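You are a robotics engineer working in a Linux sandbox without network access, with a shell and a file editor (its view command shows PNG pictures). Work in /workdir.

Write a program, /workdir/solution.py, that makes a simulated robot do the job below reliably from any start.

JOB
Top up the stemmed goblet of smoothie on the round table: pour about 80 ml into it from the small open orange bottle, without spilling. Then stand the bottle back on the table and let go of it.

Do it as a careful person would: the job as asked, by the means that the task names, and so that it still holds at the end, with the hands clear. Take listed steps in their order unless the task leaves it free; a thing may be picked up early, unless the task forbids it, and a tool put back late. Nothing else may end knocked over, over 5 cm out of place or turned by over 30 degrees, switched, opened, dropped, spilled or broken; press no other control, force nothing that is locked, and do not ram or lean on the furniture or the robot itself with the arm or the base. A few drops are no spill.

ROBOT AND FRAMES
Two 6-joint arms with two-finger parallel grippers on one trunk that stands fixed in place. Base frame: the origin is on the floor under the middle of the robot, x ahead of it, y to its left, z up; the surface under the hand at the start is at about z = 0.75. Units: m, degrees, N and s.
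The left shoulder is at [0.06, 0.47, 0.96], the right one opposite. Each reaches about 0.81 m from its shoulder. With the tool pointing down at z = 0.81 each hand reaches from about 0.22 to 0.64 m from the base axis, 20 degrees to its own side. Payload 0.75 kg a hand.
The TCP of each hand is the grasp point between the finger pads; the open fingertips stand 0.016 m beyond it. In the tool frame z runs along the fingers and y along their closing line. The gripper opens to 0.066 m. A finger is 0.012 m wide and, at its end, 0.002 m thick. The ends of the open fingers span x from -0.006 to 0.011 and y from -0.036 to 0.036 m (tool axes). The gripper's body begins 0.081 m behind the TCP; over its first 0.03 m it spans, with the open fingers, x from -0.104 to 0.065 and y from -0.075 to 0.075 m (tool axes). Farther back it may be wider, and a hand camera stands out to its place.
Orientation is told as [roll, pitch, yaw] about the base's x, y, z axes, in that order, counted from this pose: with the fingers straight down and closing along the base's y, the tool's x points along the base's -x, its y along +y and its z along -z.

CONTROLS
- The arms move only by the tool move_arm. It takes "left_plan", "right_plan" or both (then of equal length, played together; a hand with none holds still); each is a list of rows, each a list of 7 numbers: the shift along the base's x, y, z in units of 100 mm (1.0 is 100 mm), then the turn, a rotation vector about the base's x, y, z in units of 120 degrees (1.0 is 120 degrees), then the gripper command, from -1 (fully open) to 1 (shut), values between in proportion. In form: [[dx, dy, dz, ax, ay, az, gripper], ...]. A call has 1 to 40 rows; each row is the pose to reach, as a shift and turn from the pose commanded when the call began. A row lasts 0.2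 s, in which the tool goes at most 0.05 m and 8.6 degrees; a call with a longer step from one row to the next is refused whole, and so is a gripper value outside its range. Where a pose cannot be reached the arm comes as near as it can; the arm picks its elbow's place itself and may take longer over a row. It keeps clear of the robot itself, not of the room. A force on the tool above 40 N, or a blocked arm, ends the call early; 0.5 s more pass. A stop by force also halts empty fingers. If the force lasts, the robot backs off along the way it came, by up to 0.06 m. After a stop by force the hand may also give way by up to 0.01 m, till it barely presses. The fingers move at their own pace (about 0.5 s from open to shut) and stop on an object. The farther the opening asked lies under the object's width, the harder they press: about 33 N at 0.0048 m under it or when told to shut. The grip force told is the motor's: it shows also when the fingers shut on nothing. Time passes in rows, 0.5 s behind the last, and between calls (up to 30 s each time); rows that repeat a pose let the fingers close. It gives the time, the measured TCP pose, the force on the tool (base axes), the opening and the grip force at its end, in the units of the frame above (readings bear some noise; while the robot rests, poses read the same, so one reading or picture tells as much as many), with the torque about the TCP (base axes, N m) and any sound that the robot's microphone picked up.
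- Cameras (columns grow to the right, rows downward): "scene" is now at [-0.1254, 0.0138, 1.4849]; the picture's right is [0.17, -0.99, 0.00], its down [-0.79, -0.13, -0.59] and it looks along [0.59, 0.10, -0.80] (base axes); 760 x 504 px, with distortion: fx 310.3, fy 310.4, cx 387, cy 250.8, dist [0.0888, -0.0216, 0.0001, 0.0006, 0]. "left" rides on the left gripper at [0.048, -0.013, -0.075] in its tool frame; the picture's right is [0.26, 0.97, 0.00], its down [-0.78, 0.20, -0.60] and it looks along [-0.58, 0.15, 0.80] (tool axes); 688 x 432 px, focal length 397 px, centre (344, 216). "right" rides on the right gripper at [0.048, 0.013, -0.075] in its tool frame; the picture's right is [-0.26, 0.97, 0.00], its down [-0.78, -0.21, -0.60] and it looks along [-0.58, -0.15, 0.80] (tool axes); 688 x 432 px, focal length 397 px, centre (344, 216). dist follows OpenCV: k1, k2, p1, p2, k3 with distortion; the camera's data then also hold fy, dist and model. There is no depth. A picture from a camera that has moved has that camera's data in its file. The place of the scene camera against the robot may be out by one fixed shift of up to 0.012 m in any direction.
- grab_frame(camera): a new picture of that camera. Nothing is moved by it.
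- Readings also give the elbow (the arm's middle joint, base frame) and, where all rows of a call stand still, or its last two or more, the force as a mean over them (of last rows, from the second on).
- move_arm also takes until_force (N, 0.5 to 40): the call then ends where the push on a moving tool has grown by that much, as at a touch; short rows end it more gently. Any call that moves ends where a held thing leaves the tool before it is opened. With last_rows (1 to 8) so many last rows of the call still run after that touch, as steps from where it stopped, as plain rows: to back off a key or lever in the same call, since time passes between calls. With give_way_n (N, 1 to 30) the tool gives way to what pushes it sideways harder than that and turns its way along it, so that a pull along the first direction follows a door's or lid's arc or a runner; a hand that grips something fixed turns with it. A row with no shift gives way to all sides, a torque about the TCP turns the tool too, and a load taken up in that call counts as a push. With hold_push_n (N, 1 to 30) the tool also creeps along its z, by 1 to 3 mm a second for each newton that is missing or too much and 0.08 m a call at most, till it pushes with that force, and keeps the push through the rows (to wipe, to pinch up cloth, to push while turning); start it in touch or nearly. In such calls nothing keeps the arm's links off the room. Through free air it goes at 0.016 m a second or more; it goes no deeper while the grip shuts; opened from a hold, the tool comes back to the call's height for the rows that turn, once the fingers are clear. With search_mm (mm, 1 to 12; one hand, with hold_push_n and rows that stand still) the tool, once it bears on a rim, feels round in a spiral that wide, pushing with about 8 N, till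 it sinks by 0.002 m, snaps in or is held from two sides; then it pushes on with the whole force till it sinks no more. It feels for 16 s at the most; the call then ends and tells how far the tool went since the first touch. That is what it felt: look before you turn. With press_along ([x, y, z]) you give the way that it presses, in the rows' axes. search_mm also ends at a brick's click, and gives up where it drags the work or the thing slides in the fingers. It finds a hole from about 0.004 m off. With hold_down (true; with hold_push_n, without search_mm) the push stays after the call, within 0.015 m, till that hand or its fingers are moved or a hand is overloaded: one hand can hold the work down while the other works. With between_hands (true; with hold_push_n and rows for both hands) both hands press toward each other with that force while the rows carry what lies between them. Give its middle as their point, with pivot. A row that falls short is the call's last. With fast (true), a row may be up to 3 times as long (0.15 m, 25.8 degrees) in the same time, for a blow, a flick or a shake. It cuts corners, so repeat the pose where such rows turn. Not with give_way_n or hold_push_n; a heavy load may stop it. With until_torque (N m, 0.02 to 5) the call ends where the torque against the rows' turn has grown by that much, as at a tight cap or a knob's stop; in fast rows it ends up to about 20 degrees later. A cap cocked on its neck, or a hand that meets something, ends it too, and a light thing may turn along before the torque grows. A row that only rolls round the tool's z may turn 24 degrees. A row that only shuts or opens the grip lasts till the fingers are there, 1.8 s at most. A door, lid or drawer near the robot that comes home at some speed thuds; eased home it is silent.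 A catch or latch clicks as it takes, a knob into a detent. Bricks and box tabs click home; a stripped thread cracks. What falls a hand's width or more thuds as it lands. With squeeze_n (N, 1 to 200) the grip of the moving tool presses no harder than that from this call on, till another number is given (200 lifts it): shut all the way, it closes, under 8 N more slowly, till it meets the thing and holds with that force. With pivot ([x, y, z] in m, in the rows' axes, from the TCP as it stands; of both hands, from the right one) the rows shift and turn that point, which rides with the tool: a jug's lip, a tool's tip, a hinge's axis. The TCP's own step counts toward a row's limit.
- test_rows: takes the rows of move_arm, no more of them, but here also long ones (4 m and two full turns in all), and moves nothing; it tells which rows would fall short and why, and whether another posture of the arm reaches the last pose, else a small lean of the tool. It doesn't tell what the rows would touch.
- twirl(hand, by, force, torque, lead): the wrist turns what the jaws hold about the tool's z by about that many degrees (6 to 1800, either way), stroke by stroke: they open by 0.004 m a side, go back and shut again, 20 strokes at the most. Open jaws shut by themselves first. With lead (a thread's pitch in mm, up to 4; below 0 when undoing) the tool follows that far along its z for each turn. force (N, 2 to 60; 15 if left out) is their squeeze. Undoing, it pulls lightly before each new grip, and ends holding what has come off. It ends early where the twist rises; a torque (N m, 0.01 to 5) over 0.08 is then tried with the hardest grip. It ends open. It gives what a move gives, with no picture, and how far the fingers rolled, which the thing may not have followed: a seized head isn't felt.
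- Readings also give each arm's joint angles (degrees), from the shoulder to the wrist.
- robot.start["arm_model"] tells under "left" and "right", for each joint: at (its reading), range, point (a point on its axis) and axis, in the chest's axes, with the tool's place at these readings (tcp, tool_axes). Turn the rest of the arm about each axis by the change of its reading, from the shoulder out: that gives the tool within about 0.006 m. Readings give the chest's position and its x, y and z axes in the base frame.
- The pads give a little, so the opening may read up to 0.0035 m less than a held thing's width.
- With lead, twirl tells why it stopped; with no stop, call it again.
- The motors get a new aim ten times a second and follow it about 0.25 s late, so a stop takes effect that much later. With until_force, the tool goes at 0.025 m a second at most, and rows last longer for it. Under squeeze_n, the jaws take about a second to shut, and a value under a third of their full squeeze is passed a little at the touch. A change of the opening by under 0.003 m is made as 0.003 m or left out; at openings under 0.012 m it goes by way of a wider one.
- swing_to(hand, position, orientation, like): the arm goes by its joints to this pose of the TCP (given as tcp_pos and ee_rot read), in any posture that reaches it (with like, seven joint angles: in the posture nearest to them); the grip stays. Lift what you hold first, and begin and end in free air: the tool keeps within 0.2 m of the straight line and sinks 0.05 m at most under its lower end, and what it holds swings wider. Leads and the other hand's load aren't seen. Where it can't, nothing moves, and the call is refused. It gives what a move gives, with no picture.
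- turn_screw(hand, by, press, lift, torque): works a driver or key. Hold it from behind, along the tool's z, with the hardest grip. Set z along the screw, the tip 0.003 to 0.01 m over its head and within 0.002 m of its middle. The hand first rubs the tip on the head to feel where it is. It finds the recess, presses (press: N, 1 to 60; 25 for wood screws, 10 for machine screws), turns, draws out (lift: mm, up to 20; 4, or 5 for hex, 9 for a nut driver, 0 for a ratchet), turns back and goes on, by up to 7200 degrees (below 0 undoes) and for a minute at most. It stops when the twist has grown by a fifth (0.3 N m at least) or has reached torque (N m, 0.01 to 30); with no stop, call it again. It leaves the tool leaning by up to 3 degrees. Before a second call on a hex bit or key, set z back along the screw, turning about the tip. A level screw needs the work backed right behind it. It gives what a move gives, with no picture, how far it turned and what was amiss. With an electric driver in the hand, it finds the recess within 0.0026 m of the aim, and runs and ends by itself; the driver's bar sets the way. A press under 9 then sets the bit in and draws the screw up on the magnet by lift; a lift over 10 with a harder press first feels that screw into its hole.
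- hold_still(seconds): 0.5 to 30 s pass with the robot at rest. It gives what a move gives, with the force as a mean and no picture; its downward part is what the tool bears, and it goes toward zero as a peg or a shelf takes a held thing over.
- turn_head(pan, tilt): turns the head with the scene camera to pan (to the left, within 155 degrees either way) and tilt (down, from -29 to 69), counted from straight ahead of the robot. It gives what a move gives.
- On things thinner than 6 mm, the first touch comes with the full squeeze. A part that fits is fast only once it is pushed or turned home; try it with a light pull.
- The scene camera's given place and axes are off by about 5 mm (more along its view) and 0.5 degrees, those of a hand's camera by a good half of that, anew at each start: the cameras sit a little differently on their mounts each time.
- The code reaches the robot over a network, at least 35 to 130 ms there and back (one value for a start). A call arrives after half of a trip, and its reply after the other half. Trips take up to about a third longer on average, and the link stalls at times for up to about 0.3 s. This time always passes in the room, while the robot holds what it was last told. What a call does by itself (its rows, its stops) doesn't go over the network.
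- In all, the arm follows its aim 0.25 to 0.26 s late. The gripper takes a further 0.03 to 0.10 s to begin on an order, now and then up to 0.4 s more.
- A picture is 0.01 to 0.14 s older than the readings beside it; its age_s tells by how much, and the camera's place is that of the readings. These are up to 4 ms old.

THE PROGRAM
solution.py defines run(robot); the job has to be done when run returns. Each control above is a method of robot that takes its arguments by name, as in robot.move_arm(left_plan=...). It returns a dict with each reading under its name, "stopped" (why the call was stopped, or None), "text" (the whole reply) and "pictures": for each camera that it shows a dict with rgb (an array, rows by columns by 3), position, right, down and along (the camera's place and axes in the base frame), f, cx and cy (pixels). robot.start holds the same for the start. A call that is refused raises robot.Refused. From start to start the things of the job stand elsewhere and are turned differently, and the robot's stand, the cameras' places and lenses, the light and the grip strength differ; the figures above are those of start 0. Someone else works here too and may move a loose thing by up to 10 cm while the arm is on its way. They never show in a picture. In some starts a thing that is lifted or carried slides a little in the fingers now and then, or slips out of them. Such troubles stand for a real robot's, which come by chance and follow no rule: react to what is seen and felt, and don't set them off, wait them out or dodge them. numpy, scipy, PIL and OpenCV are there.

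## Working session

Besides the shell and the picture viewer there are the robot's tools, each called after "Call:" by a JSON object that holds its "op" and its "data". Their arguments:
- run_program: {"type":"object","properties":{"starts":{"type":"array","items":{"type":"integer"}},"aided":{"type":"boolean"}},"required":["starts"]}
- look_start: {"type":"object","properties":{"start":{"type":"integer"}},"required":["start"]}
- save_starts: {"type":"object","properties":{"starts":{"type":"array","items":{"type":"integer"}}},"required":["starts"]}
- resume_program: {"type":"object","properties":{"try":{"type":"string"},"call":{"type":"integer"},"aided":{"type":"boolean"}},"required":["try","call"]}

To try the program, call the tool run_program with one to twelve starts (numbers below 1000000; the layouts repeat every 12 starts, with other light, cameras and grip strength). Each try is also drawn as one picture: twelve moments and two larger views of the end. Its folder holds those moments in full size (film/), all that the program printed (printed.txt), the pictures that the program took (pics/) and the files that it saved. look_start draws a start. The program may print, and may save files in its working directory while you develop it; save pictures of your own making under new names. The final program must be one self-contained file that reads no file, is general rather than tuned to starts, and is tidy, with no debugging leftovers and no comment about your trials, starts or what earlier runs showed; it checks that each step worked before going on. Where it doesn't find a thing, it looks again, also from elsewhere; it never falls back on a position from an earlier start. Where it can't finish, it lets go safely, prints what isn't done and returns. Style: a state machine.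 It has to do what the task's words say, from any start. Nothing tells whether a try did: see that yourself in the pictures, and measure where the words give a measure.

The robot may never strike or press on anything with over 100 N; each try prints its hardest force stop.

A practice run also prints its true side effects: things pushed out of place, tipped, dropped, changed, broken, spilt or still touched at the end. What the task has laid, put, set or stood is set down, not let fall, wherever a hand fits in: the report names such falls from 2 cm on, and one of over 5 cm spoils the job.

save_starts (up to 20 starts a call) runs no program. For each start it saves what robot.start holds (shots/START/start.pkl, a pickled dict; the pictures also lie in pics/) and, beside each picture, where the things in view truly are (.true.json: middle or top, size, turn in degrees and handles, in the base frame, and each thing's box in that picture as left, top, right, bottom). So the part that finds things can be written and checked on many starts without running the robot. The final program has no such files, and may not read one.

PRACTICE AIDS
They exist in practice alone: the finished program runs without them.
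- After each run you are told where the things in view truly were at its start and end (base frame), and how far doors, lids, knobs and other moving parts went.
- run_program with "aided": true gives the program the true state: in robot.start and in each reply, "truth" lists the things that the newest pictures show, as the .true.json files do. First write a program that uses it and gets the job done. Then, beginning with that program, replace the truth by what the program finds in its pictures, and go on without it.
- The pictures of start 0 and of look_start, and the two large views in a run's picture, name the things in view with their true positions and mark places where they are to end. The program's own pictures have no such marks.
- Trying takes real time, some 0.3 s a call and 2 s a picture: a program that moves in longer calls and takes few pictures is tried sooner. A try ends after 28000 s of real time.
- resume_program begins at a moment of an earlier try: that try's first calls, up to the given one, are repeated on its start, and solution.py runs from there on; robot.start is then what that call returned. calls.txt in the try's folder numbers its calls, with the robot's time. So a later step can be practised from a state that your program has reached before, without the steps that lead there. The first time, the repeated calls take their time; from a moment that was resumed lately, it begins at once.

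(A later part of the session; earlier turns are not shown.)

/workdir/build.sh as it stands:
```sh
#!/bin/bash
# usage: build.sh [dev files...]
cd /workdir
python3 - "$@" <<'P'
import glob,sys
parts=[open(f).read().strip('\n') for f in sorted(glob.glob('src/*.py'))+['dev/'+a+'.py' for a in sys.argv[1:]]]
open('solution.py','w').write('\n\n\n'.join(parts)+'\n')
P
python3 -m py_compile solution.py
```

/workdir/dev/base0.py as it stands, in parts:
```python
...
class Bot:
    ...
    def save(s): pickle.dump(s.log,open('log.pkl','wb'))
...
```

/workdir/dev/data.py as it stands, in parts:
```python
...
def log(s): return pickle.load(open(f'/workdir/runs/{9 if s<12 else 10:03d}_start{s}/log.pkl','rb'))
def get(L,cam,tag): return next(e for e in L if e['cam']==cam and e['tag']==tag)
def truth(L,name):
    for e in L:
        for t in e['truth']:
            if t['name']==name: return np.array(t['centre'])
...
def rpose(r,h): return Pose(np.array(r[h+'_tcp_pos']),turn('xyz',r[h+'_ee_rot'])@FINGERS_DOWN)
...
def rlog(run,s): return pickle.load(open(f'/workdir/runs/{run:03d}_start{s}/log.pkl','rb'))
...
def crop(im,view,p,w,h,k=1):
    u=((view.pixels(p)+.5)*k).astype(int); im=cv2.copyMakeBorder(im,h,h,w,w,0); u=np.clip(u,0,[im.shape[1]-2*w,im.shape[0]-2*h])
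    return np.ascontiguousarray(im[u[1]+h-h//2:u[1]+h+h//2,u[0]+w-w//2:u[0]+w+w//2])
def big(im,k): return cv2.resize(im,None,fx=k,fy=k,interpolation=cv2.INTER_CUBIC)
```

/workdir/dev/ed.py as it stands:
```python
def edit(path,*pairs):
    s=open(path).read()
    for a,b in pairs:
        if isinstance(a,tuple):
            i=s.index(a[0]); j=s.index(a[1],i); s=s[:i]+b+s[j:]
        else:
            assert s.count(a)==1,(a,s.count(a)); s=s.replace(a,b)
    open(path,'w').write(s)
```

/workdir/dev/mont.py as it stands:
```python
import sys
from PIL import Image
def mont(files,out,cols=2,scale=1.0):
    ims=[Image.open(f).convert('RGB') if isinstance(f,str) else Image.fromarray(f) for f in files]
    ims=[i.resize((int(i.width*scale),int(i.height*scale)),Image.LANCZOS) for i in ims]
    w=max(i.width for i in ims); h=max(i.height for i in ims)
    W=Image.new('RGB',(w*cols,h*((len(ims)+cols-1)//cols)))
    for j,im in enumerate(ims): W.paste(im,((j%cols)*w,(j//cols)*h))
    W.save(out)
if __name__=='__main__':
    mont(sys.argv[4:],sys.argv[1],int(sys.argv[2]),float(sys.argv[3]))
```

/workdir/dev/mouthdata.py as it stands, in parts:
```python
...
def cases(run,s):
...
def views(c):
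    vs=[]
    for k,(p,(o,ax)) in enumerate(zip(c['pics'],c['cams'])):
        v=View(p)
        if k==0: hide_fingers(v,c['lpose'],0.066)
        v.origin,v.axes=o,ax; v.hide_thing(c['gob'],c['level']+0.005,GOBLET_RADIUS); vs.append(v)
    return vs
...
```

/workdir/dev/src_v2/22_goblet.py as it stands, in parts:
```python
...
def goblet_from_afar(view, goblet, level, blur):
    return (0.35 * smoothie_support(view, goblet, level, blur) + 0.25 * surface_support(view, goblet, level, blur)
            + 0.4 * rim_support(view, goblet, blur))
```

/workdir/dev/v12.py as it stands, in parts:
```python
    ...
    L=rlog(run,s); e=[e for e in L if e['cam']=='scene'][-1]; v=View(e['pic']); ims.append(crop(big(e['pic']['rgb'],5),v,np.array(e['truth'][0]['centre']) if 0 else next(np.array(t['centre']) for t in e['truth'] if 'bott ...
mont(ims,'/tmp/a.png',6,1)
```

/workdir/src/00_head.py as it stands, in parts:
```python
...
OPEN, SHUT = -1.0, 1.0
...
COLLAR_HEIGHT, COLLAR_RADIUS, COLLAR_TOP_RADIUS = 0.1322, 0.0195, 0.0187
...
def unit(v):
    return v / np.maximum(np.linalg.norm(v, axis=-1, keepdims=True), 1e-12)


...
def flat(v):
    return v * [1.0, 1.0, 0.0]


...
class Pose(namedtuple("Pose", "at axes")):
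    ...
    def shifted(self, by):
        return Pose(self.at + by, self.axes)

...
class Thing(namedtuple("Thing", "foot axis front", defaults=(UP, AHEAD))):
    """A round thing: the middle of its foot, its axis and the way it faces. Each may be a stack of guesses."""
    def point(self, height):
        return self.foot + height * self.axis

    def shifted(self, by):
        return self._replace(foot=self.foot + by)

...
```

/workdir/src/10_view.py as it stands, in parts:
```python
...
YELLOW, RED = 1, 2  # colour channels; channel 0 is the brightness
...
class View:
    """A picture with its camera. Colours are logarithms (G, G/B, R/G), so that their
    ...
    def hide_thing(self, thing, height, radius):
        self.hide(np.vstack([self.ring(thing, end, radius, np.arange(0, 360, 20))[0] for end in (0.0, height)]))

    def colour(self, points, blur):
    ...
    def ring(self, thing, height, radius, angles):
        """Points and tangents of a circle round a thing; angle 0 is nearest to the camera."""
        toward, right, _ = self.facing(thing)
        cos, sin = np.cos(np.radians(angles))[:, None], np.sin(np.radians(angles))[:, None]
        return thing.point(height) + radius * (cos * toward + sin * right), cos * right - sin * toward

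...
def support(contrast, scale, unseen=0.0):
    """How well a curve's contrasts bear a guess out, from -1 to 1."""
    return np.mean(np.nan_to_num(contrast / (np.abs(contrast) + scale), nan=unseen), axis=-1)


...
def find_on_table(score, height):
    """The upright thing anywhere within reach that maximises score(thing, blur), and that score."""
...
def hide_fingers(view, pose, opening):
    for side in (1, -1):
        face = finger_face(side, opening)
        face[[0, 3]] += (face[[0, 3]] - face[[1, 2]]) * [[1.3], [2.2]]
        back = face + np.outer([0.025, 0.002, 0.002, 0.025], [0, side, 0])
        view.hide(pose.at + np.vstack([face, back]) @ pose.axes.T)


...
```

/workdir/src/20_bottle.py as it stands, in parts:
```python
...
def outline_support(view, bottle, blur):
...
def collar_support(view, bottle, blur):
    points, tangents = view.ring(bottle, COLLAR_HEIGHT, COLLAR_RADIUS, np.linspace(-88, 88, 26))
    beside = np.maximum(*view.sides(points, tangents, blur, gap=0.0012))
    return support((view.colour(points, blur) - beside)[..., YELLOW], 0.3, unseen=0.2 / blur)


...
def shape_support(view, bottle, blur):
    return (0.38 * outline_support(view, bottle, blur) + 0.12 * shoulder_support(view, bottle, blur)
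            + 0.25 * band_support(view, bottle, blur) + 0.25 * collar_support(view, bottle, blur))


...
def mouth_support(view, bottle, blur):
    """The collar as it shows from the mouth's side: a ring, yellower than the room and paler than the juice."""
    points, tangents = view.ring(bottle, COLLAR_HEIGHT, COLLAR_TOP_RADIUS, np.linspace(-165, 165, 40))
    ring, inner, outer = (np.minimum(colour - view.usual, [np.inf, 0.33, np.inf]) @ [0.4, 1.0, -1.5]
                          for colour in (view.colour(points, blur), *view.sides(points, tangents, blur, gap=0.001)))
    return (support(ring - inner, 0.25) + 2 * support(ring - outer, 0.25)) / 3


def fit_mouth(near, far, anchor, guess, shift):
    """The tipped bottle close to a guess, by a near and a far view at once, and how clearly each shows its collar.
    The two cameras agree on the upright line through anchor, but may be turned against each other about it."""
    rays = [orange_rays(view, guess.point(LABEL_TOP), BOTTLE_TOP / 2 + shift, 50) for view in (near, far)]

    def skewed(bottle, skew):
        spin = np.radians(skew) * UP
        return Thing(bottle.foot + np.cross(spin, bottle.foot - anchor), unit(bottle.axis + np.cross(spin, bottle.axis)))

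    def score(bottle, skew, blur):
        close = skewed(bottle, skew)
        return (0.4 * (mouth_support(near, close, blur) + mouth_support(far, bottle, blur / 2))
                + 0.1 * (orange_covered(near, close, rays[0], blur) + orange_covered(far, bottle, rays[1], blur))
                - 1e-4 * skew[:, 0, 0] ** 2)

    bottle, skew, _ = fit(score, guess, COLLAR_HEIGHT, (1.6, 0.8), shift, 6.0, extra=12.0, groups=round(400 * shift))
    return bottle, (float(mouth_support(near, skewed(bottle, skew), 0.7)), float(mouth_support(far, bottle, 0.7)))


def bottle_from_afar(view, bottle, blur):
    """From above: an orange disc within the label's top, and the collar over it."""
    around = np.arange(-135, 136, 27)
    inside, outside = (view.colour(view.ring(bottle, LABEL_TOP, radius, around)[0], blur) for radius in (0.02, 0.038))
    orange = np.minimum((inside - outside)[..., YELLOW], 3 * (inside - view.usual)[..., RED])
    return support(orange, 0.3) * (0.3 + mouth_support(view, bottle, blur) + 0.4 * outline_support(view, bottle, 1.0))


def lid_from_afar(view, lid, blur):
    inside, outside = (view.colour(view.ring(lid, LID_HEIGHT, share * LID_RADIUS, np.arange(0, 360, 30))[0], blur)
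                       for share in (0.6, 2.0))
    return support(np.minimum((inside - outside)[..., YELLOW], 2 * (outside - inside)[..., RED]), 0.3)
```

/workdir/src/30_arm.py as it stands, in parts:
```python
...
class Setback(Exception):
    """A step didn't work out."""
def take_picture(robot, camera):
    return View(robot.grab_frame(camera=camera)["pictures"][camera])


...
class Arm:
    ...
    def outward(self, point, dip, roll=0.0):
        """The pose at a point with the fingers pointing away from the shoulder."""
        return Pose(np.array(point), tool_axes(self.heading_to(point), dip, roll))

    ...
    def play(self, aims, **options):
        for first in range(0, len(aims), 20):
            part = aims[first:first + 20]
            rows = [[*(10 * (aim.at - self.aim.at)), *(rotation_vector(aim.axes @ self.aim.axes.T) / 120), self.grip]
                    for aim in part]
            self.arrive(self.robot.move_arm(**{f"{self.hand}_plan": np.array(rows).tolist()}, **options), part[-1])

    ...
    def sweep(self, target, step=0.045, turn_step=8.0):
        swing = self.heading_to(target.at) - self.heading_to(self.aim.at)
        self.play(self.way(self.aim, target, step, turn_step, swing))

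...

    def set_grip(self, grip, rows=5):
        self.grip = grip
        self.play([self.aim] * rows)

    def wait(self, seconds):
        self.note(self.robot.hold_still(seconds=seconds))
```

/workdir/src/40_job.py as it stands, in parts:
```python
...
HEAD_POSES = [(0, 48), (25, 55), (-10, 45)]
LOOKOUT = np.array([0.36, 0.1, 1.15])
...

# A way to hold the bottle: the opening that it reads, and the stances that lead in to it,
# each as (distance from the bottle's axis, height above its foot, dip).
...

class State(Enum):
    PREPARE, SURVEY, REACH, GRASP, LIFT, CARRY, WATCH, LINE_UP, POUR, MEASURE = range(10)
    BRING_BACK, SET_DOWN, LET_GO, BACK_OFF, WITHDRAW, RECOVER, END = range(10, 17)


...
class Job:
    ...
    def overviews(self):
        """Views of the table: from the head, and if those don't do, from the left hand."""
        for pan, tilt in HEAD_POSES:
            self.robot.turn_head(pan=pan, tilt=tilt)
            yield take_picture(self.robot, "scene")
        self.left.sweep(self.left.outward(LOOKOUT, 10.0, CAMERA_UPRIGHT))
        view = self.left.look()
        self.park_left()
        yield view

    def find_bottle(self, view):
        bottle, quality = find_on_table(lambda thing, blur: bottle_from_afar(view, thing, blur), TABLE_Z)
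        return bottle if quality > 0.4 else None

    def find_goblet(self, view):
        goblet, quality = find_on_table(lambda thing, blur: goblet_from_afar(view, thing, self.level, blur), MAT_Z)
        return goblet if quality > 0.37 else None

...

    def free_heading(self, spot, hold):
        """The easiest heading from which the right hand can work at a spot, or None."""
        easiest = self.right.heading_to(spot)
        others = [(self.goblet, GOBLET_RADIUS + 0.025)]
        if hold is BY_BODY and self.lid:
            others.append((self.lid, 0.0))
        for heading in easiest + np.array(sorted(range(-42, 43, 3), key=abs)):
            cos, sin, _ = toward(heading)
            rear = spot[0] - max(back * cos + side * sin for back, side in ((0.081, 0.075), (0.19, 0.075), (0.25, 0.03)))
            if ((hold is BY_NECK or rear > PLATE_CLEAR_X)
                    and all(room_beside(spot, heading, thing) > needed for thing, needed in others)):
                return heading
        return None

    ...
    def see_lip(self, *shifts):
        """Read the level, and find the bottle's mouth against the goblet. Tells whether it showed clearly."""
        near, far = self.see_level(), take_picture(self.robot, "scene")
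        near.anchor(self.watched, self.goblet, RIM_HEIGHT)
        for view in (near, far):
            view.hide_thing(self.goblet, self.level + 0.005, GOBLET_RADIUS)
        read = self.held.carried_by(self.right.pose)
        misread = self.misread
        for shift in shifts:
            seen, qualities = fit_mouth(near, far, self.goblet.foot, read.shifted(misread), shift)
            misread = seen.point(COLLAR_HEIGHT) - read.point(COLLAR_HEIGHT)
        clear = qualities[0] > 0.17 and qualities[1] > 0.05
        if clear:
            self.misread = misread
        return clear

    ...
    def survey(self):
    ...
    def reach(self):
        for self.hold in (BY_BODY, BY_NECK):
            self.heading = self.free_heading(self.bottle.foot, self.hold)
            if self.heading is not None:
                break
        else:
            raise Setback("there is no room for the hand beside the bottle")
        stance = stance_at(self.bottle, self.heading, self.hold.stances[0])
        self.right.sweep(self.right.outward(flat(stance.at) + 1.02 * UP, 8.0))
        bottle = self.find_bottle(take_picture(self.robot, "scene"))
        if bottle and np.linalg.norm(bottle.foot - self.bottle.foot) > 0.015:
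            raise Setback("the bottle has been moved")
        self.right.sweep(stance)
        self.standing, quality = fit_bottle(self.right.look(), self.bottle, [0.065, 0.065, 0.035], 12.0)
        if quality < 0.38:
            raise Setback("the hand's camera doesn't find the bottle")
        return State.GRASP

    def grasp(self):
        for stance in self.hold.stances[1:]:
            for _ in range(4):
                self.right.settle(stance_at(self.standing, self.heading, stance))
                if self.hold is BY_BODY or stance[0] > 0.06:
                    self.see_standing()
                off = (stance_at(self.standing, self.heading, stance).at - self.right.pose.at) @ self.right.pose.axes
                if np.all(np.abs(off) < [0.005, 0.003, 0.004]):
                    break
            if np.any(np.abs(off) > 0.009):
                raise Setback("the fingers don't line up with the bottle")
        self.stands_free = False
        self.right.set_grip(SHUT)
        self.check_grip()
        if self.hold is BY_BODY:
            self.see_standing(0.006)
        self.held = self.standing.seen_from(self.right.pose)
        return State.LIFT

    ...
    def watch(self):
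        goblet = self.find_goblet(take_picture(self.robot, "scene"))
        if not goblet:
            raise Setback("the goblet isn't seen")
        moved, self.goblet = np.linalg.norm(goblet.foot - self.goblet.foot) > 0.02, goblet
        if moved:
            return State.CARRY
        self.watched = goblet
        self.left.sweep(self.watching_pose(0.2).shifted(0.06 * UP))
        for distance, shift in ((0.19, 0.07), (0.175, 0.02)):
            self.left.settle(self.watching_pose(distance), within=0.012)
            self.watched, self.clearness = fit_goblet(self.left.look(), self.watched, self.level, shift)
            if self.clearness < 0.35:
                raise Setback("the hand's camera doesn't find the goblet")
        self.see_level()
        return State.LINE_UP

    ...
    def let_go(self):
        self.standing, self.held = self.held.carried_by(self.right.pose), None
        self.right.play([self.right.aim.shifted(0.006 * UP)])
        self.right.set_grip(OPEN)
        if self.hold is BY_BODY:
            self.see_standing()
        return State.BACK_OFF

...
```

```bash
cd /workdir/dev && cat > m5.py <<'E'
from mouthdata import *
from multiprocessing import Pool
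def job(rs):
    C=cases(*rs); out=[]; rng=np.random.default_rng(rs[1])
    for i,c in enumerate(C):
        if i<2 or i%2: continue
        tr=c['true']; vs=views(c)
        for off in (0,0.015,0.025,0.04):
            mis=tr.point(COLLAR_HEIGHT)-c['read'].point(COLLAR_HEIGHT)+unit(rng.normal(size=3))*off+0.003*unit(flat(tr.axis))
            b,q=fit_mouth(*vs,c['gob'].foot,c['read'].shifted(mis),.008)
            out.append([np.linalg.norm(b.point(COLLAR_HEIGHT)-tr.point(COLLAR_HEIGHT))*1000,q[0]*100,q[1]*100])
    return np.array(out).reshape(-1,3)
ALL=ALL+[(24,s) for s in (8,20,12,13,14,15,16,17,18,19,21)]
if __name__=='__main__':
    np.set_printoptions(precision=0)
    R=np.vstack(Pool(2).map(job,ALL,1)); np.save('/tmp/m5.npy',R)
    for lo,hi in ((0,7),(7,12),(12,18),(18,99)):
        r=R[(R[:,0]>=lo)&(R[:,0]<hi)]; P=[0,2,10,50,90,98,100]
        print(lo,hi,len(r),'near',np.percentile(r[:,1],P),'far',np.percentile(r[:,2],P),'sum',np.percentile(r[:,1]+r[:,2],P),'min',np.percentile(r[:,1:].min(1),P))
E
export OMP_NUM_THREADS=1; time python3 m5.py
```

```text
0 7 295 near [ 2.  8. 22. 36. 45. 48. 50.] far [ 3. 10. 19. 31. 39. 43. 50.] sum [23. 31. 47. 67. 77. 85. 95.] min [ 2.  7. 15. 29. 36. 40. 45.]
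7 12 119 near [ 2.  3.  6. 32. 44. 47. 49.] far [ 2.  5. 10. 25. 33. 38. 40.] sum [13. 15. 27. 51. 72. 77. 78.] min [ 2.  3.  5. 17. 30. 32. 37.]
12 18 77 near [ 1.  2.  4.  8. 30. 40. 44.] far [-4.  1.  5. 13. 34. 42. 46.] sum [ 4.  9. 12. 27. 50. 56. 56.] min [-4.  1.  3.  7. 13. 21. 22.]
18 99 417 near [ 0.  2.  4.  8. 24. 38. 46.] far [-7. -0.  3. 10. 25. 32. 38.] sum [ 3.  8. 12. 20. 38. 46. 55.] min [-7. -0.  2.  6. 11. 14. 22.]
real	2m11.133s
user	3m11.164s
sys	0m1.422s
```

```bash
cd /workdir/dev && python3 - <<'E'
import numpy as np
R=np.load('/tmp/m5.npy'); g=np.sqrt(np.clip(R[:,1],0,None)*np.clip(R[:,2],0,None))
for t in (16,18,20,22): print(t,[round(np.mean(g[(R[:,0]>=lo)&(R[:,0]<hi)]>t),2) for lo,hi in ((0,7),(7,12),(12,18),(18,99))], np.mean(g[::4]>t))
print(np.sort(g[::4])[:10])
from ed import edit
edit('../src/20_bottle.py',("""    return bottle, (float(mouth_support(near, skewed(bottle, skew), 0.7)), float(mouth_support(far, bottle, 0.7)))
""","""    clearness = [mouth_support(near, skewed(bottle, skew), 0.7), mouth_support(far, bottle, 0.7)]
    return bottle, float(np.sqrt(np.prod(np.maximum(clearness, 0))))
"""),("how clearly each shows its collar","how clearly both show its collar"))
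edit('../src/40_job.py',("seen, qualities = fit_mouth","seen, quality = fit_mouth"),("""        clear = qualities[0] > 0.17 and qualities[1] > 0.05
""","""        clear = quality > 0.18
"""))
E
cat > f1.py <<'E'
from data import *
ims=[]; D=[]
for d in sorted(glob.glob('/workdir/runs/0[12]*_start*')):
    run=int(d.split('/')[-1][:3]); s=int(d.split('start')[-1])
    if run not in (13,14,15,24): continue
    L=rlog(run,s); E=[e for e in L if e['cam']=='scene' and e['tag']=='survey']
    k=max(i for i,e in enumerate(L) if e['tag']!='survey')
    E=[e for e in L[k+1:] if e['cam']=='scene'][:3]
    for e in E:
        t=[t for t in e['truth'] if 'bottle' in t['name']]
        if not t or t[0].get('tilt',0)>5: continue
        D.append((run,s,e['pic'],np.array(t[0]['centre'])))
        v=View(e['pic']); im=crop(big(e['pic']['rgb'],3),v,D[-1][3],150,190,3); cv2.putText(im,f'{run}/{s}',(3,15),0,.5,(255,255,255)); ims.append(im)
pickle.dump(D,open('/tmp/f1.pkl','wb')); mont(ims,'/tmp/a.png',11,1)
E
python3 f1.py
```

```text
16 [np.float64(0.95), np.float64(0.68), np.float64(0.29), np.float64(0.09)] 1.0
18 [np.float64(0.94), np.float64(0.63), np.float64(0.25), np.float64(0.04)] 1.0
20 [np.float64(0.92), np.float64(0.55), np.float64(0.14), np.float64(0.02)] 0.9955947136563876
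22 [np.float64(0.89), np.float64(0.52), np.float64(0.09), np.float64(0.01)] 0.9911894273127754
[18.77597729 20.25048571 22.1468152  22.15734827 22.27014669 22.91862937
 23.09358004 23.87675219 24.00387991 24.48308729]Traceback (most recent call last):
  File "/workdir/dev/f1.py", line 6, in <module>
    L=rlog(run,s); E=[e for e in L if e['cam']=='scene' and e['tag']=='survey']
  File "/workdir/dev/data.py", line 24, in rlog
    def rlog(run,s): return pickle.load(open(f'/workdir/runs/{run:03d}_start{s}/log.pkl','rb'))
                            ~~~~~~~~~~~^^^^^^^^^^^^^^^^^^^^^^^^^^^^^^^^^^^^^^^^^^^^^^^^^^^^^^^^
EOFError: Ran out of input
```

View /tmp/a.png

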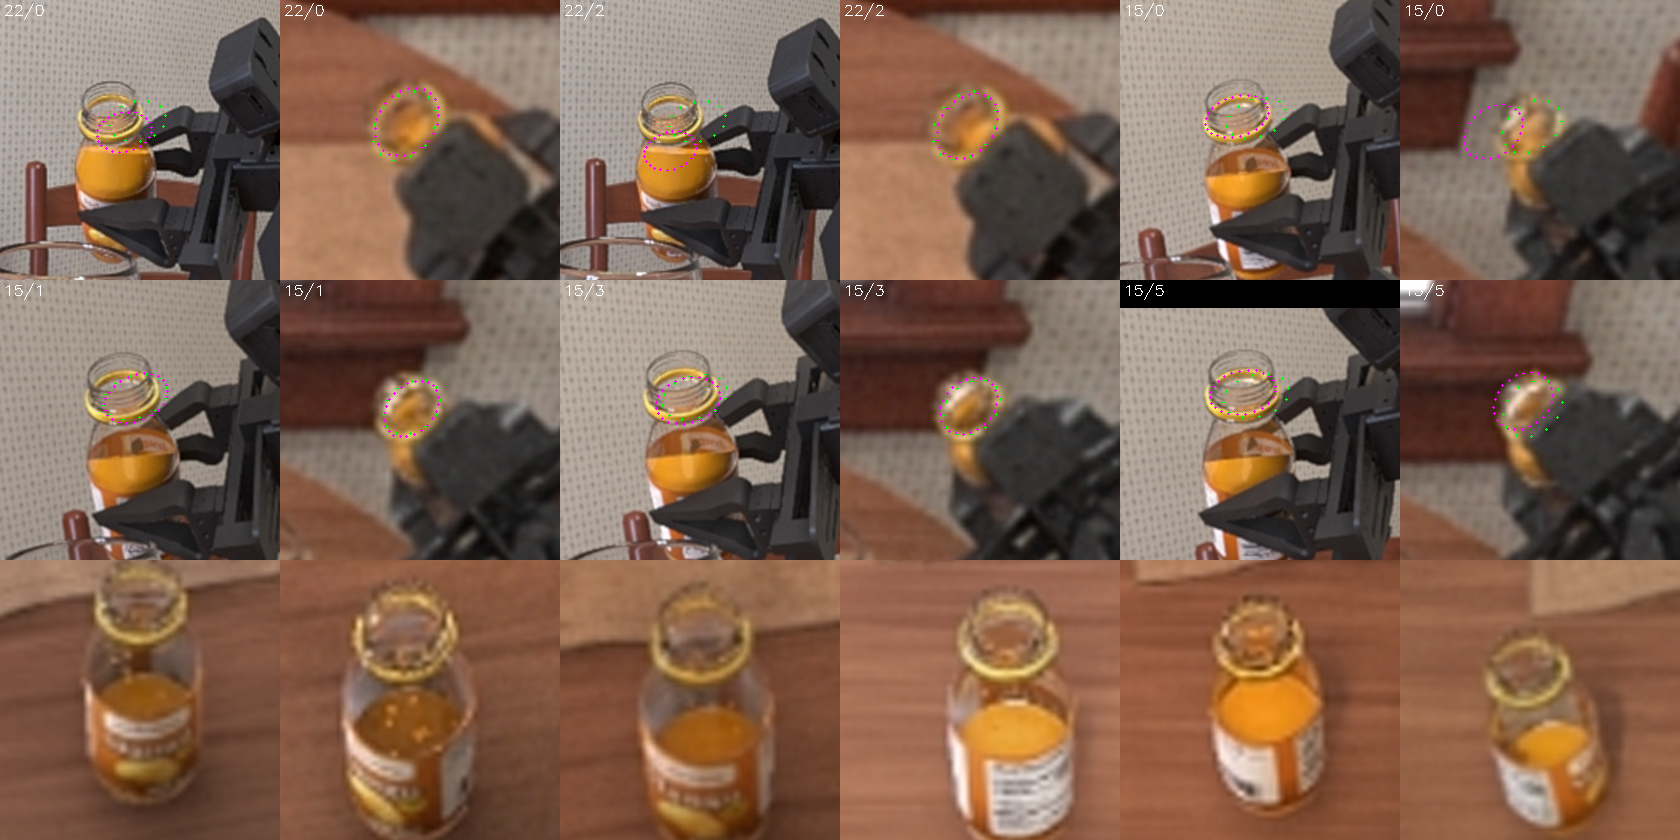

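```bash
cd /workdir/dev && sed -i 's/    L=rlog(run,s); E=/    try: L=rlog(run,s)\n    except EOFError: continue\n    E=/' f1.py && python3 f1.py
```

```text
(no output)
```

View /tmp/a.png

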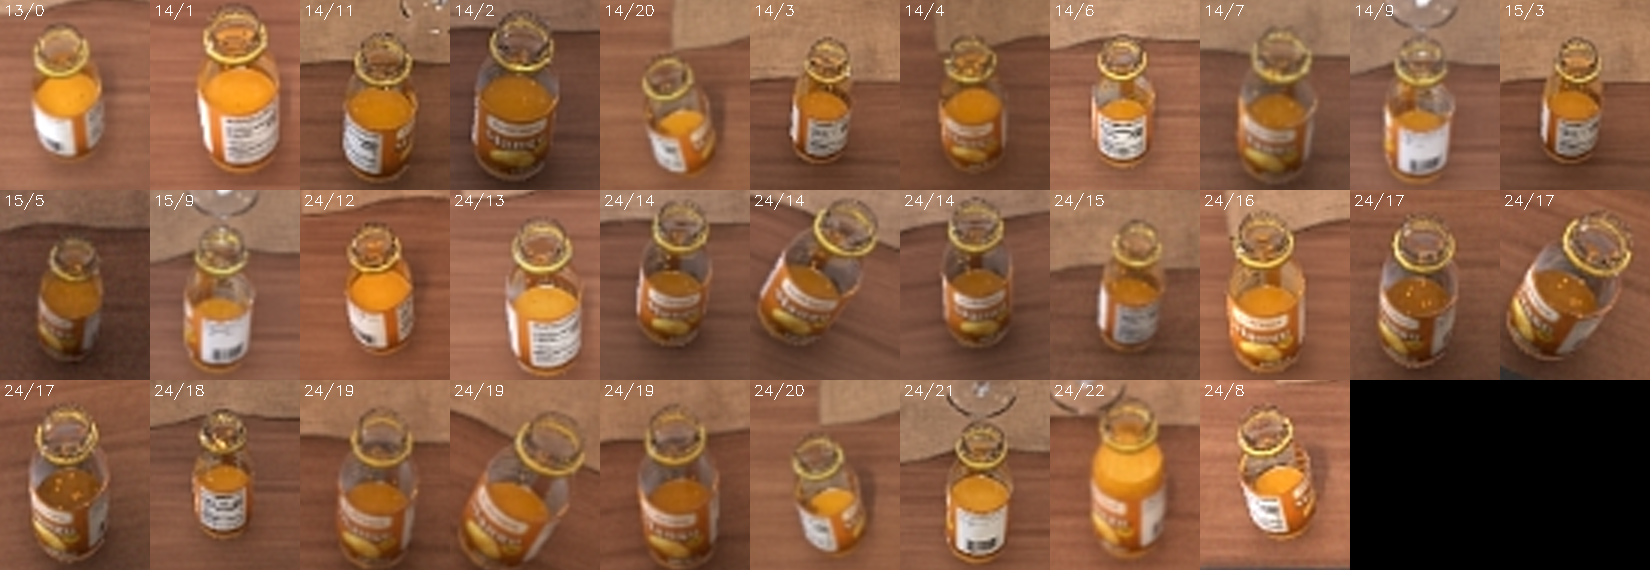

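```bash
cd /workdir/dev && cat > f2.py <<'E'
from data import *
from multiprocessing import Pool
D=pickle.load(open('/tmp/f1.pkl','rb')); n0=len(D)
for s in range(24):
    L=log(s); D.append((9,s,get(L,'scene','survey')['pic'],truth(L,'smoothie bottle')))
def A(view,bottle,blur): return bottle_from_afar(view,bottle,blur)
def juice(view,bottle,blur,h,r=.02):
    around=np.arange(-135,136,27)
    inside=view.colour(view.ring(bottle,h,r,around)[0],blur); outside=view.colour(view.ring(bottle,h,.04,around)[0],blur)
    return support(np.minimum((inside-outside)[...,YELLOW],3*(inside-view.usual)[...,RED]),0.3)
def B(view,bottle,blur):
    return np.maximum(juice(view,bottle,blur,.083),juice(view,bottle,blur,.07,.013))*(0.3+mouth_support(view,bottle,blur)+0.4*outline_support(view,bottle,1.0))
def C(view,bottle,blur):
    return juice(view,bottle,blur,.07,.013)*(0.1+0.5*mouth_support(view,bottle,blur)+0.7*collar_support(view,bottle,blur)+0.6*outline_support(view,bottle,1.0))
def E(view,bottle,blur):
    inside=view.colour(view.ring(bottle,.07,.013,np.arange(0,360,36))[0],blur)-view.usual
    return support(np.minimum(inside[...,YELLOW],3*inside[...,RED]),0.2)*(mouth_support(view,bottle,blur)+0.6*outline_support(view,bottle,1.0))
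def F(view,bottle,blur):
    inside=view.colour(view.ring(bottle,.07,.013,np.arange(0,360,36))[0],blur)-view.usual
    return np.maximum(support(np.minimum(inside[...,YELLOW],3*inside[...,RED]+.3),0.2),0)*(mouth_support(view,bottle,blur)+0.6*outline_support(view,bottle,1.0))
def job(d):
    o=[]
    for f in FS:
        v=View(d[2]); b,q=find_on_table(lambda t,bl:f(v,t,bl),.75); e=np.linalg.norm((b.foot-d[3])[:2])*1000
        v.hide_thing(Thing(np.r_[d[3][:2],.75]),.148,.04); q2=find_on_table(lambda t,bl:f(v,t,bl),.75)[1]; o.append((e,q*100,q2*100))
    return o
FS=[globals()[k] for k in sys.argv[1]]
R=np.array(Pool(2).map(job,D)); np.set_printoptions(precision=0)
for i,f in enumerate(FS):
    for r in (R[:n0,i],R[n0:,i]): print(f.__name__,'err',np.sort(r[:,0])[-4:],'q',np.sort(r[:,1])[:6],'false',np.sort(r[:,2])[-4:])
E
OMP_NUM_THREADS=1 python3 f2.py ABCEF
```

```text
A err [40. 46. 51. 53.] q [25. 26. 26. 27. 28. 29.] false [26. 27. 29. 29.]
A err [15. 16. 17. 17.] q [57. 59. 60. 64. 64. 70.] false [26. 26. 26. 29.]
B err [17. 18. 20. 21.] q [45. 46. 47. 52. 53. 61.] false [31. 32. 32. 34.]
B err [15. 16. 16. 17.] q [59. 60. 62. 64. 64. 70.] false [26. 26. 28. 29.]
C err [18. 19. 20. 21.] q [37. 37. 37. 40. 41. 41.] false [20. 20. 20. 22.]
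C err [18. 19. 20. 22.] q [33. 40. 41. 43. 45. 45.] false [14. 15. 19. 21.]
E err [16. 18. 19. 20.] q [57. 58. 58. 59. 59. 62.] false [25. 26. 26. 28.]
E err [15. 16. 16. 17.] q [52. 57. 59. 60. 63. 64.] false [25. 26. 26. 26.]
F err [16. 18. 19. 20.] q [57. 58. 58. 59. 59. 62.] false [28. 29. 30. 30.]
F err [15. 16. 16. 17.] q [62. 64. 64. 68. 69. 69.] false [26. 26. 26. 26.]
```

```bash
cd /workdir && grep -n "overviews\|LOOKOUT" src/*.py; tail -8 runs/024_start14/trace.txt; cat runs/024_start14/printed.txt; tail -12 runs/024_start14/calls.txt | cut -c1-150; ls runs/024_start14
```

```text
src/40_job.py:6:LOOKOUT = np.array([0.36, 0.1, 1.15])
src/40_job.py:79:    def overviews(self):
src/40_job.py:84:        self.left.sweep(self.left.outward(LOOKOUT, 10.0, CAMERA_UPRIGHT))
 held [ 1.  -0.5 -1.2] [ -0.2 -13.2] [0.37] 0.0497 ([0.312, -0.082, 0.873], 2)
== let_go 165.4
 stand [304.  -63.8 816.7] [ 2.1 -2.5] tool [-1.7 -0.3 -3. ] [0.42] ([0.32, -0.071, 0.824], 0)
== back_off 168.0
== withdraw 173.3
== survey 179.1
 q [0.52, 0.27, 0.56, 0.26, 0.54, 0.29] 107.5
== recover 185.2
SURVEY: the bottle and the goblet aren't both seen standing
Poured about 82 ml.
Not done: the bottle wasn't seen standing free on the table.
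159 168.1 s grab_frame
160 170.2 s move_arm
161 171.6 s move_arm
162 173.3 s move_arm
163 175.5 s move_arm
164 179.1 s move_arm
165 180.2 s turn_head
166 180.3 s grab_frame
167 182.7 s turn_head
168 182.8 s grab_frame
169 185.2 s turn_head
170 185.3 s grab_frame
calls.pkl
calls.txt
film
film.png
log.pkl
pics
printed.txt
solution.py
trace.txt
```

```bash
cd /workdir/dev && python3 - <<'E'
from ed import edit
edit('../src/20_bottle.py',(('def bottle_from_afar','def lid_from_afar'),'''def bottle_from_afar(view, bottle, blur):
    """From above, however full: orange within the label's top, the outline round it and the collar over it."""
    inside = view.colour(view.ring(bottle, 0.07, 0.013, np.arange(0, 360, 36))[0], blur) - view.usual
    orange = support(np.minimum(inside[..., YELLOW], 3 * inside[..., RED] + 0.3), 0.2)
    return np.maximum(orange, 0) * (mouth_support(view, bottle, blur) + 0.6 * outline_support(view, bottle, 1.0))


'''))
edit('../src/30_arm.py',(('    def set_grip','    def wait'),'''    def shut(self, squeeze):
        self.grip = SHUT
        self.play([self.aim] * 7, squeeze_n=squeeze)

    def open(self):
        self.grip = OPEN
        self.play([self.aim] * 5)

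'''))
s=open('../src/40_job.py').read().replace('set_grip(OPEN)','open()').replace('set_grip(SHUT)','shut(self.hold.squeeze)'); open('../src/40_job.py','w').write(s)
edit('../src/40_job.py',
(('# A way to hold the bottle','class State'),'''# A way to hold the bottle: the most squeeze (N), the range of openings that it reads, and the stances
# that lead in to it, each as (distance from the bottle's axis, height above its foot, dip).
# The neck is held only to shift a bottle that stands where the hand can't get at its body.
Hold = namedtuple("Hold", "squeeze openings stances")
BY_BODY = Hold(200, (0.042, 0.060), [(0.11, 0.088, 30), (0.065, 0.064, 18), (0.028, 0.059, 14), (-0.003, 0.058, 14)])
BY_NECK = Hold(27, (0.018, 0.045), [(0.115, 0.125, 33), (0.085, 0.125, 33), (0.04, 0.136, 30), (-0.002, 0.136, 30)])


'''),
(('    def overviews','        self.left.sweep(self.left.outward(LOOKOUT'),'''    def head_views(self):
        for pan, tilt in HEAD_POSES:
            self.robot.turn_head(pan=pan, tilt=tilt)
            yield take_picture(self.robot, "scene")

    def overviews(self):
        """Views of the table: from the head, and if those don't do, from the left hand."""
        yield from self.head_views()
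'''),
("return bottle if quality > 0.4 else None","return bottle if quality > 0.42 else None"),
("""    def free_heading(""",'''    def check_table(self):
        """Someone may have moved a thing since the survey."""
        view = take_picture(self.robot, "scene")
        for known, found in ((self.goblet, self.find_goblet(view)), (self.bottle, self.find_bottle(view))):
            if found and np.linalg.norm(found.foot - known.foot) > 0.015:
                raise Setback("something on the table has been moved")

    def free_heading('''),
("""        for pan, tilt in HEAD_POSES:
            self.robot.turn_head(pan=pan, tilt=tilt)
            view = take_picture(self.robot, "scene")
            self.goblet =""","""        for view in self.overviews():
            self.goblet ="""),
(('        bottle = self.find_bottle(take_picture','        self.standing, quality = fit_bottle'),'''        self.check_table()
        self.right.sweep(stance)
        self.check_table()
'''),
("""        goblet = self.find_goblet(take_picture(self.robot, "scene"))
""","""        goblet = next(filter(None, map(self.find_goblet, self.head_views())), None)
"""))
E
cat > lookout.py <<'E'
# ---- development only: try the left hand's overview
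def _survey(j):
    vs=list(j.overviews())
    for v in vs:
        n=len(Q); g=j.find_goblet(v); b=j.find_bottle(v); print(g and g.foot*1000,b and b.foot*1000,Q[n:])
    return State.END
Job.survey=_survey
E
cat > f3.py <<'E'
from data import *
for s in (8,20,12,13,14,15,16,17,18,19,21,22):
    L=rlog(24,s); o=[]
    for e in L:
        if e['cam']=='scene' and e['tag'] in('reach','watch','bring_back'):
            v=View(e['pic']); lv=.107 if e['tag']=='bring_back' else .09
            g,q=find_on_table(lambda t,bl:goblet_from_afar(v,t,lv,bl),.752); b,qb=find_on_table(lambda t,bl:bottle_from_afar(v,t,bl),.75)
            o.append('%s %2.0f q%2.0f b%2.0f'%(e['tag'][:2],np.linalg.norm((g.foot-truth(L,'goblet'))[:2])*1000,q*100,qb*100))
    print(s,' | '.join(o))
E
python3 f3.py; cd .. && ./build.sh spy trace lookout
```

```text
8 re  2 q57 b64 | re  2 q56 b72 | wa  2 q56 b26 | br  2 q53 b24
20 re 27 q51 b68 | re 27 q52 b72 | wa 27 q51 b23 | br 28 q48 b25
12 re  4 q56 b78 | wa  4 q55 b41 | br  5 q56 b32
13 re 23 q54 b67 | wa 23 q54 b24 | br 23 q54 b27
14 re 11 q54 b79 | wa 11 q53 b23 | br 11 q52 b24
15 re  9 q45 b68 | wa  9 q44 b24 | wa  9 q45 b24 | wa  9 q44 b24 | br  9 q44 b27
16 re 22 q54 b75 | wa 22 q53 b21 | br 23 q54 b23
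17 re  7 q56 b77 | wa  7 q55 b22 | br  7 q56 b26
18 re  2 q56 b59 | wa  1 q55 b24 | br  2 q52 b29
19 re 13 q56 b78 | wa 13 q56 b21 | br 13 q54 b22
21 re 26 q56 b72 | wa 26 q56 b24 | br 26 q53 b24
22 re  5 q51 b72 | wa  5 q51 b21 | wa  6 q51 b19 | wa  6 q50 b19 | wa  5 q51 b19 | wa  6 q51 b19 | wa  6 q51 b19 | br 13 q34 b20
```

Call:
{"op": "run_program", "data": {"starts": [4,8,10,0], "aided": true}}

```text
start 4: the program ran to its end; ended at 23 s after 14 calls; force stops 0; side effects: none; picture: runs/026_start4/film.png
truly, at the start (base frame, m): smoothie bottle middle [0.345, 0.03, 0.824], turned -98.0 degrees; goblet middle [0.687, -0.172, 0.837], turned -106.0 degrees; lid middle [0.33, 0.18, 0.757], turned -90.0 degrees
truly, at the end (base frame, m): smoothie bottle middle [0.345, 0.03, 0.824], turned -98.0 degrees; goblet middle [0.687, -0.172, 0.837], turned -106.0 degrees; placemat middle [0.701, 0.421, 0.752], its own corners [[0.465, 0.589, 0.753], [0.459, 0.273, 0.755], [0.922, 0.262, 0.756], [0.928, 0.577, 0.751]], 100% lying open; lid middle [0.33, 0.18, 0.757], turned -90.0 degrees
[ 669. -165.  752.] [338.  33. 750.] [0.45, 0.72]
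[ 668. -163.  752.] [336.  34. 750.] [0.52, 0.7]
[ 670. -166.  752.] [338.  32. 750.] [0.46, 0.79]
[ 700. -195.  752.] None [0.46, 0.32]
Poured about 0 ml.
Not done: the goblet should have got 80 ml.
Not done: the bottle wasn't seen standing free on the table.

start 8: the program ran to its end; ended at 23 s after 14 calls; force stops 0; side effects: none; picture: runs/026_start8/film.png
truly, at the start (base frame, m): smoothie bottle middle [0.217, 0.135, 0.824], turned -8.0 degrees; goblet middle [0.591, 0.029, 0.837], turned -74.0 degrees; lid middle [0.28, 0.28, 0.757], turned -90.0 degrees
truly, at the end (base frame, m): smoothie bottle middle [0.217, 0.135, 0.824], turned -8.0 degrees; goblet middle [0.591, 0.029, 0.837], turned -74.0 degrees; placemat middle [0.651, 0.52, 0.752], its own corners [[0.415, 0.689, 0.753], [0.409, 0.373, 0.755], [0.872, 0.361, 0.756], [0.878, 0.677, 0.751]], 100% lying open; lid middle [0.28, 0.28, 0.757], turned -90.0 degrees
[591.  27. 752.] [221. 136. 750.] [0.54, 0.64]
[587.  27. 752.] [219. 135. 750.] [0.56, 0.63]
[592.  27. 752.] [222. 137. 750.] [0.56, 0.66]
[576.  32. 752.] None [0.5, 0.19]
Poured about 0 ml.
Not done: the goblet should have got 80 ml.
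Not done: the bottle wasn't seen standing free on the table.

start 10: the program ran to its end; ended at 22 s after 14 calls; force stops 0; side effects: none; picture: runs/026_start10/film.png
truly, at the start (base frame, m): smoothie bottle middle [0.406, 0.0, 0.824], turned -131.0 degrees; goblet middle [0.569, 0.04, 0.838], turned -142.0 degrees; lid middle [0.38, 0.28, 0.757], turned -90.0 degrees
truly, at the end (base frame, m): smoothie bottle middle [0.406, 0.0, 0.824], turned -131.0 degrees; goblet middle [0.569, 0.04, 0.838], turned -142.0 degrees; lid middle [0.38, 0.28, 0.757], turned -90.0 degrees; placemat middle [0.751, 0.521, 0.752], its own corners [[0.515, 0.689, 0.753], [0.509, 0.373, 0.755], [0.972, 0.362, 0.756], [0.978, 0.677, 0.751]], 100% lying open
[562.  52. 752.] [399.  11. 750.] [0.56, 0.71]
[561.  49. 752.] [397.   8. 750.] [0.56, 0.71]
[563.  53. 752.] [399.  12. 750.] [0.55, 0.7]
[593.  57. 752.] None [0.41, 0.21]
Poured about 0 ml.
Not done: the goblet should have got 80 ml.
Not done: the bottle wasn't seen standing free on the table.

start 0: the program ran to its end; ended at 22 s after 14 calls; force stops 0; side effects: none; picture: runs/026_start0/film.png
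truly, at the start (base frame, m): smoothie bottle middle [0.277, 0.074, 0.824], turned 114.0 degrees; goblet middle [0.457, -0.046, 0.838], turned 37.0 degrees; lid middle [0.28, 0.28, 0.757], turned -90.0 degrees
truly, at the end (base frame, m): smoothie bottle middle [0.277, 0.074, 0.824], turned 114.0 degrees; goblet middle [0.457, -0.046, 0.838], turned 37.0 degrees; placemat middle [0.651, 0.521, 0.752], its own corners [[0.415, 0.689, 0.753], [0.409, 0.373, 0.755], [0.872, 0.362, 0.756], [0.878, 0.677, 0.751]], 100% lying open; lid middle [0.28, 0.28, 0.757], turned -90.0 degrees
[456. -38. 752.] [280.  81. 750.] [0.49, 0.7]
[449. -37. 752.] [274.  81. 750.] [0.52, 0.67]
[460. -39. 752.] [281.  80. 750.] [0.52, 0.71]
[443. -41. 752.] None [0.48, 0.22]
Poured about 0 ml.
Not done: the goblet should have got 80 ml.
Not done: the bottle wasn't seen standing free on the table.
```

```bash
cd /workdir/dev && python3 - <<'E'
from data import *
ims=[]
for s in (4,8,10,0):
    L=rlog(26,s); ims.append([e for e in L if e['cam']=='left'][-1]['pic']['rgb'])
mont(ims,'/tmp/a.png',2,1)
E
```

```text
(no output)
```

View /tmp/a.png

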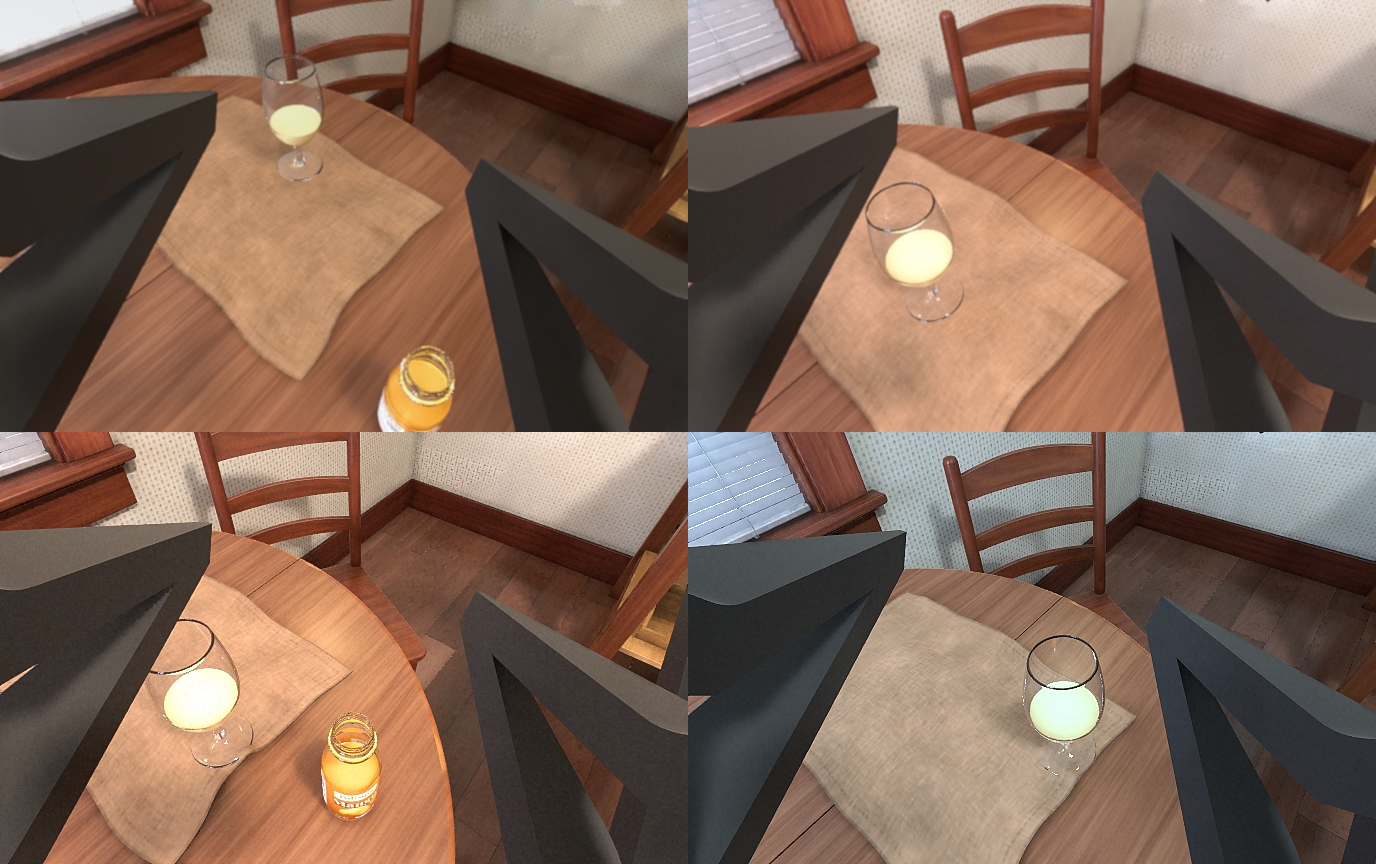

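```bash
cd /workdir/dev && python3 - <<'E'
from data import *
L=rlog(26,10); e=[e for e in L if e['cam']=='left'][-1]; v=View(e['pic']); hide_fingers(v,rpose(e['r'],'left'),.066)
print(v.usual*100)
for k in range(2):
    b,q=find_on_table(lambda t,bl:shape_support(v,t,2*bl),.75); print(b.foot*1000,q,mouth_support(v,b,.5),outline_support(v,b,1.),bottle_from_afar(v,b,.5))
    b,q=find_on_table(lambda t,bl:bottle_from_afar(v,t,bl),.75); print(b.foot*1000,q,mouth_support(v,b,.5),outline_support(v,b,1.),(v.colour(v.ring(b,.07,.013,np.arange(0,360,60))[0],1)-v.usual)*100)
    v.usual=np.median(v.colours[v.hidden==0],axis=0); print(v.usual*100)
E
```

```text
[463.5  18.9  26.4]
[427.   9. 750.] 0.46538046881210443 0.03626710398106031 0.7671667788282726 0.0
[ 233. -354.  750.] 0.21268739937113462 0.07501375145849222 0.4632004039928894 [[43.8 29.2  5.1]
 [31.2 29.8  7.9]
 [12.9 28.8 10.5]
 [20.9 32.3 10.5]
 [12.1 32.4 10.8]
 [19.8 29.6  8.1]]
[495.6  25.4  34.8]
[427.   9. 750.] 0.4606270648598205 0.062120044576836675 0.772320579164784 0.0
[ 233. -354.  750.] 0.18907744449807987 0.07521870420686323 0.4632004039928894 [[ 11.7  22.7  -3.2]
 [ -0.9  23.3  -0.4]
 [-19.2  22.3   2.2]
 [-11.2  25.8   2.2]
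 [-20.   25.8   2.5]
 [-12.4  23.   -0.2]]
[495.6  25.4  34.8]
```

```bash
cd /workdir/dev && python3 - <<'E'
from ed import edit
edit('../src/40_job.py',("np.array([0.36, 0.1, 1.15])","np.array([0.29, 0.22, 1.21])"),("LOOKOUT, 10.0,","LOOKOUT, 20.0,"))
edit('lookout.py',("        n=len(Q); g=j.find_goblet(v); b=j.find_bottle(v); print(g and g.foot*1000,b and b.foot*1000,Q[n:])\n","        pass\n"),("Job.survey=_survey","Job.survey=_survey; HEAD_POSES=[]; Job.report=lambda j:None"))
E
cd .. && ./build.sh spy trace lookout
```

```text
(no output)
```

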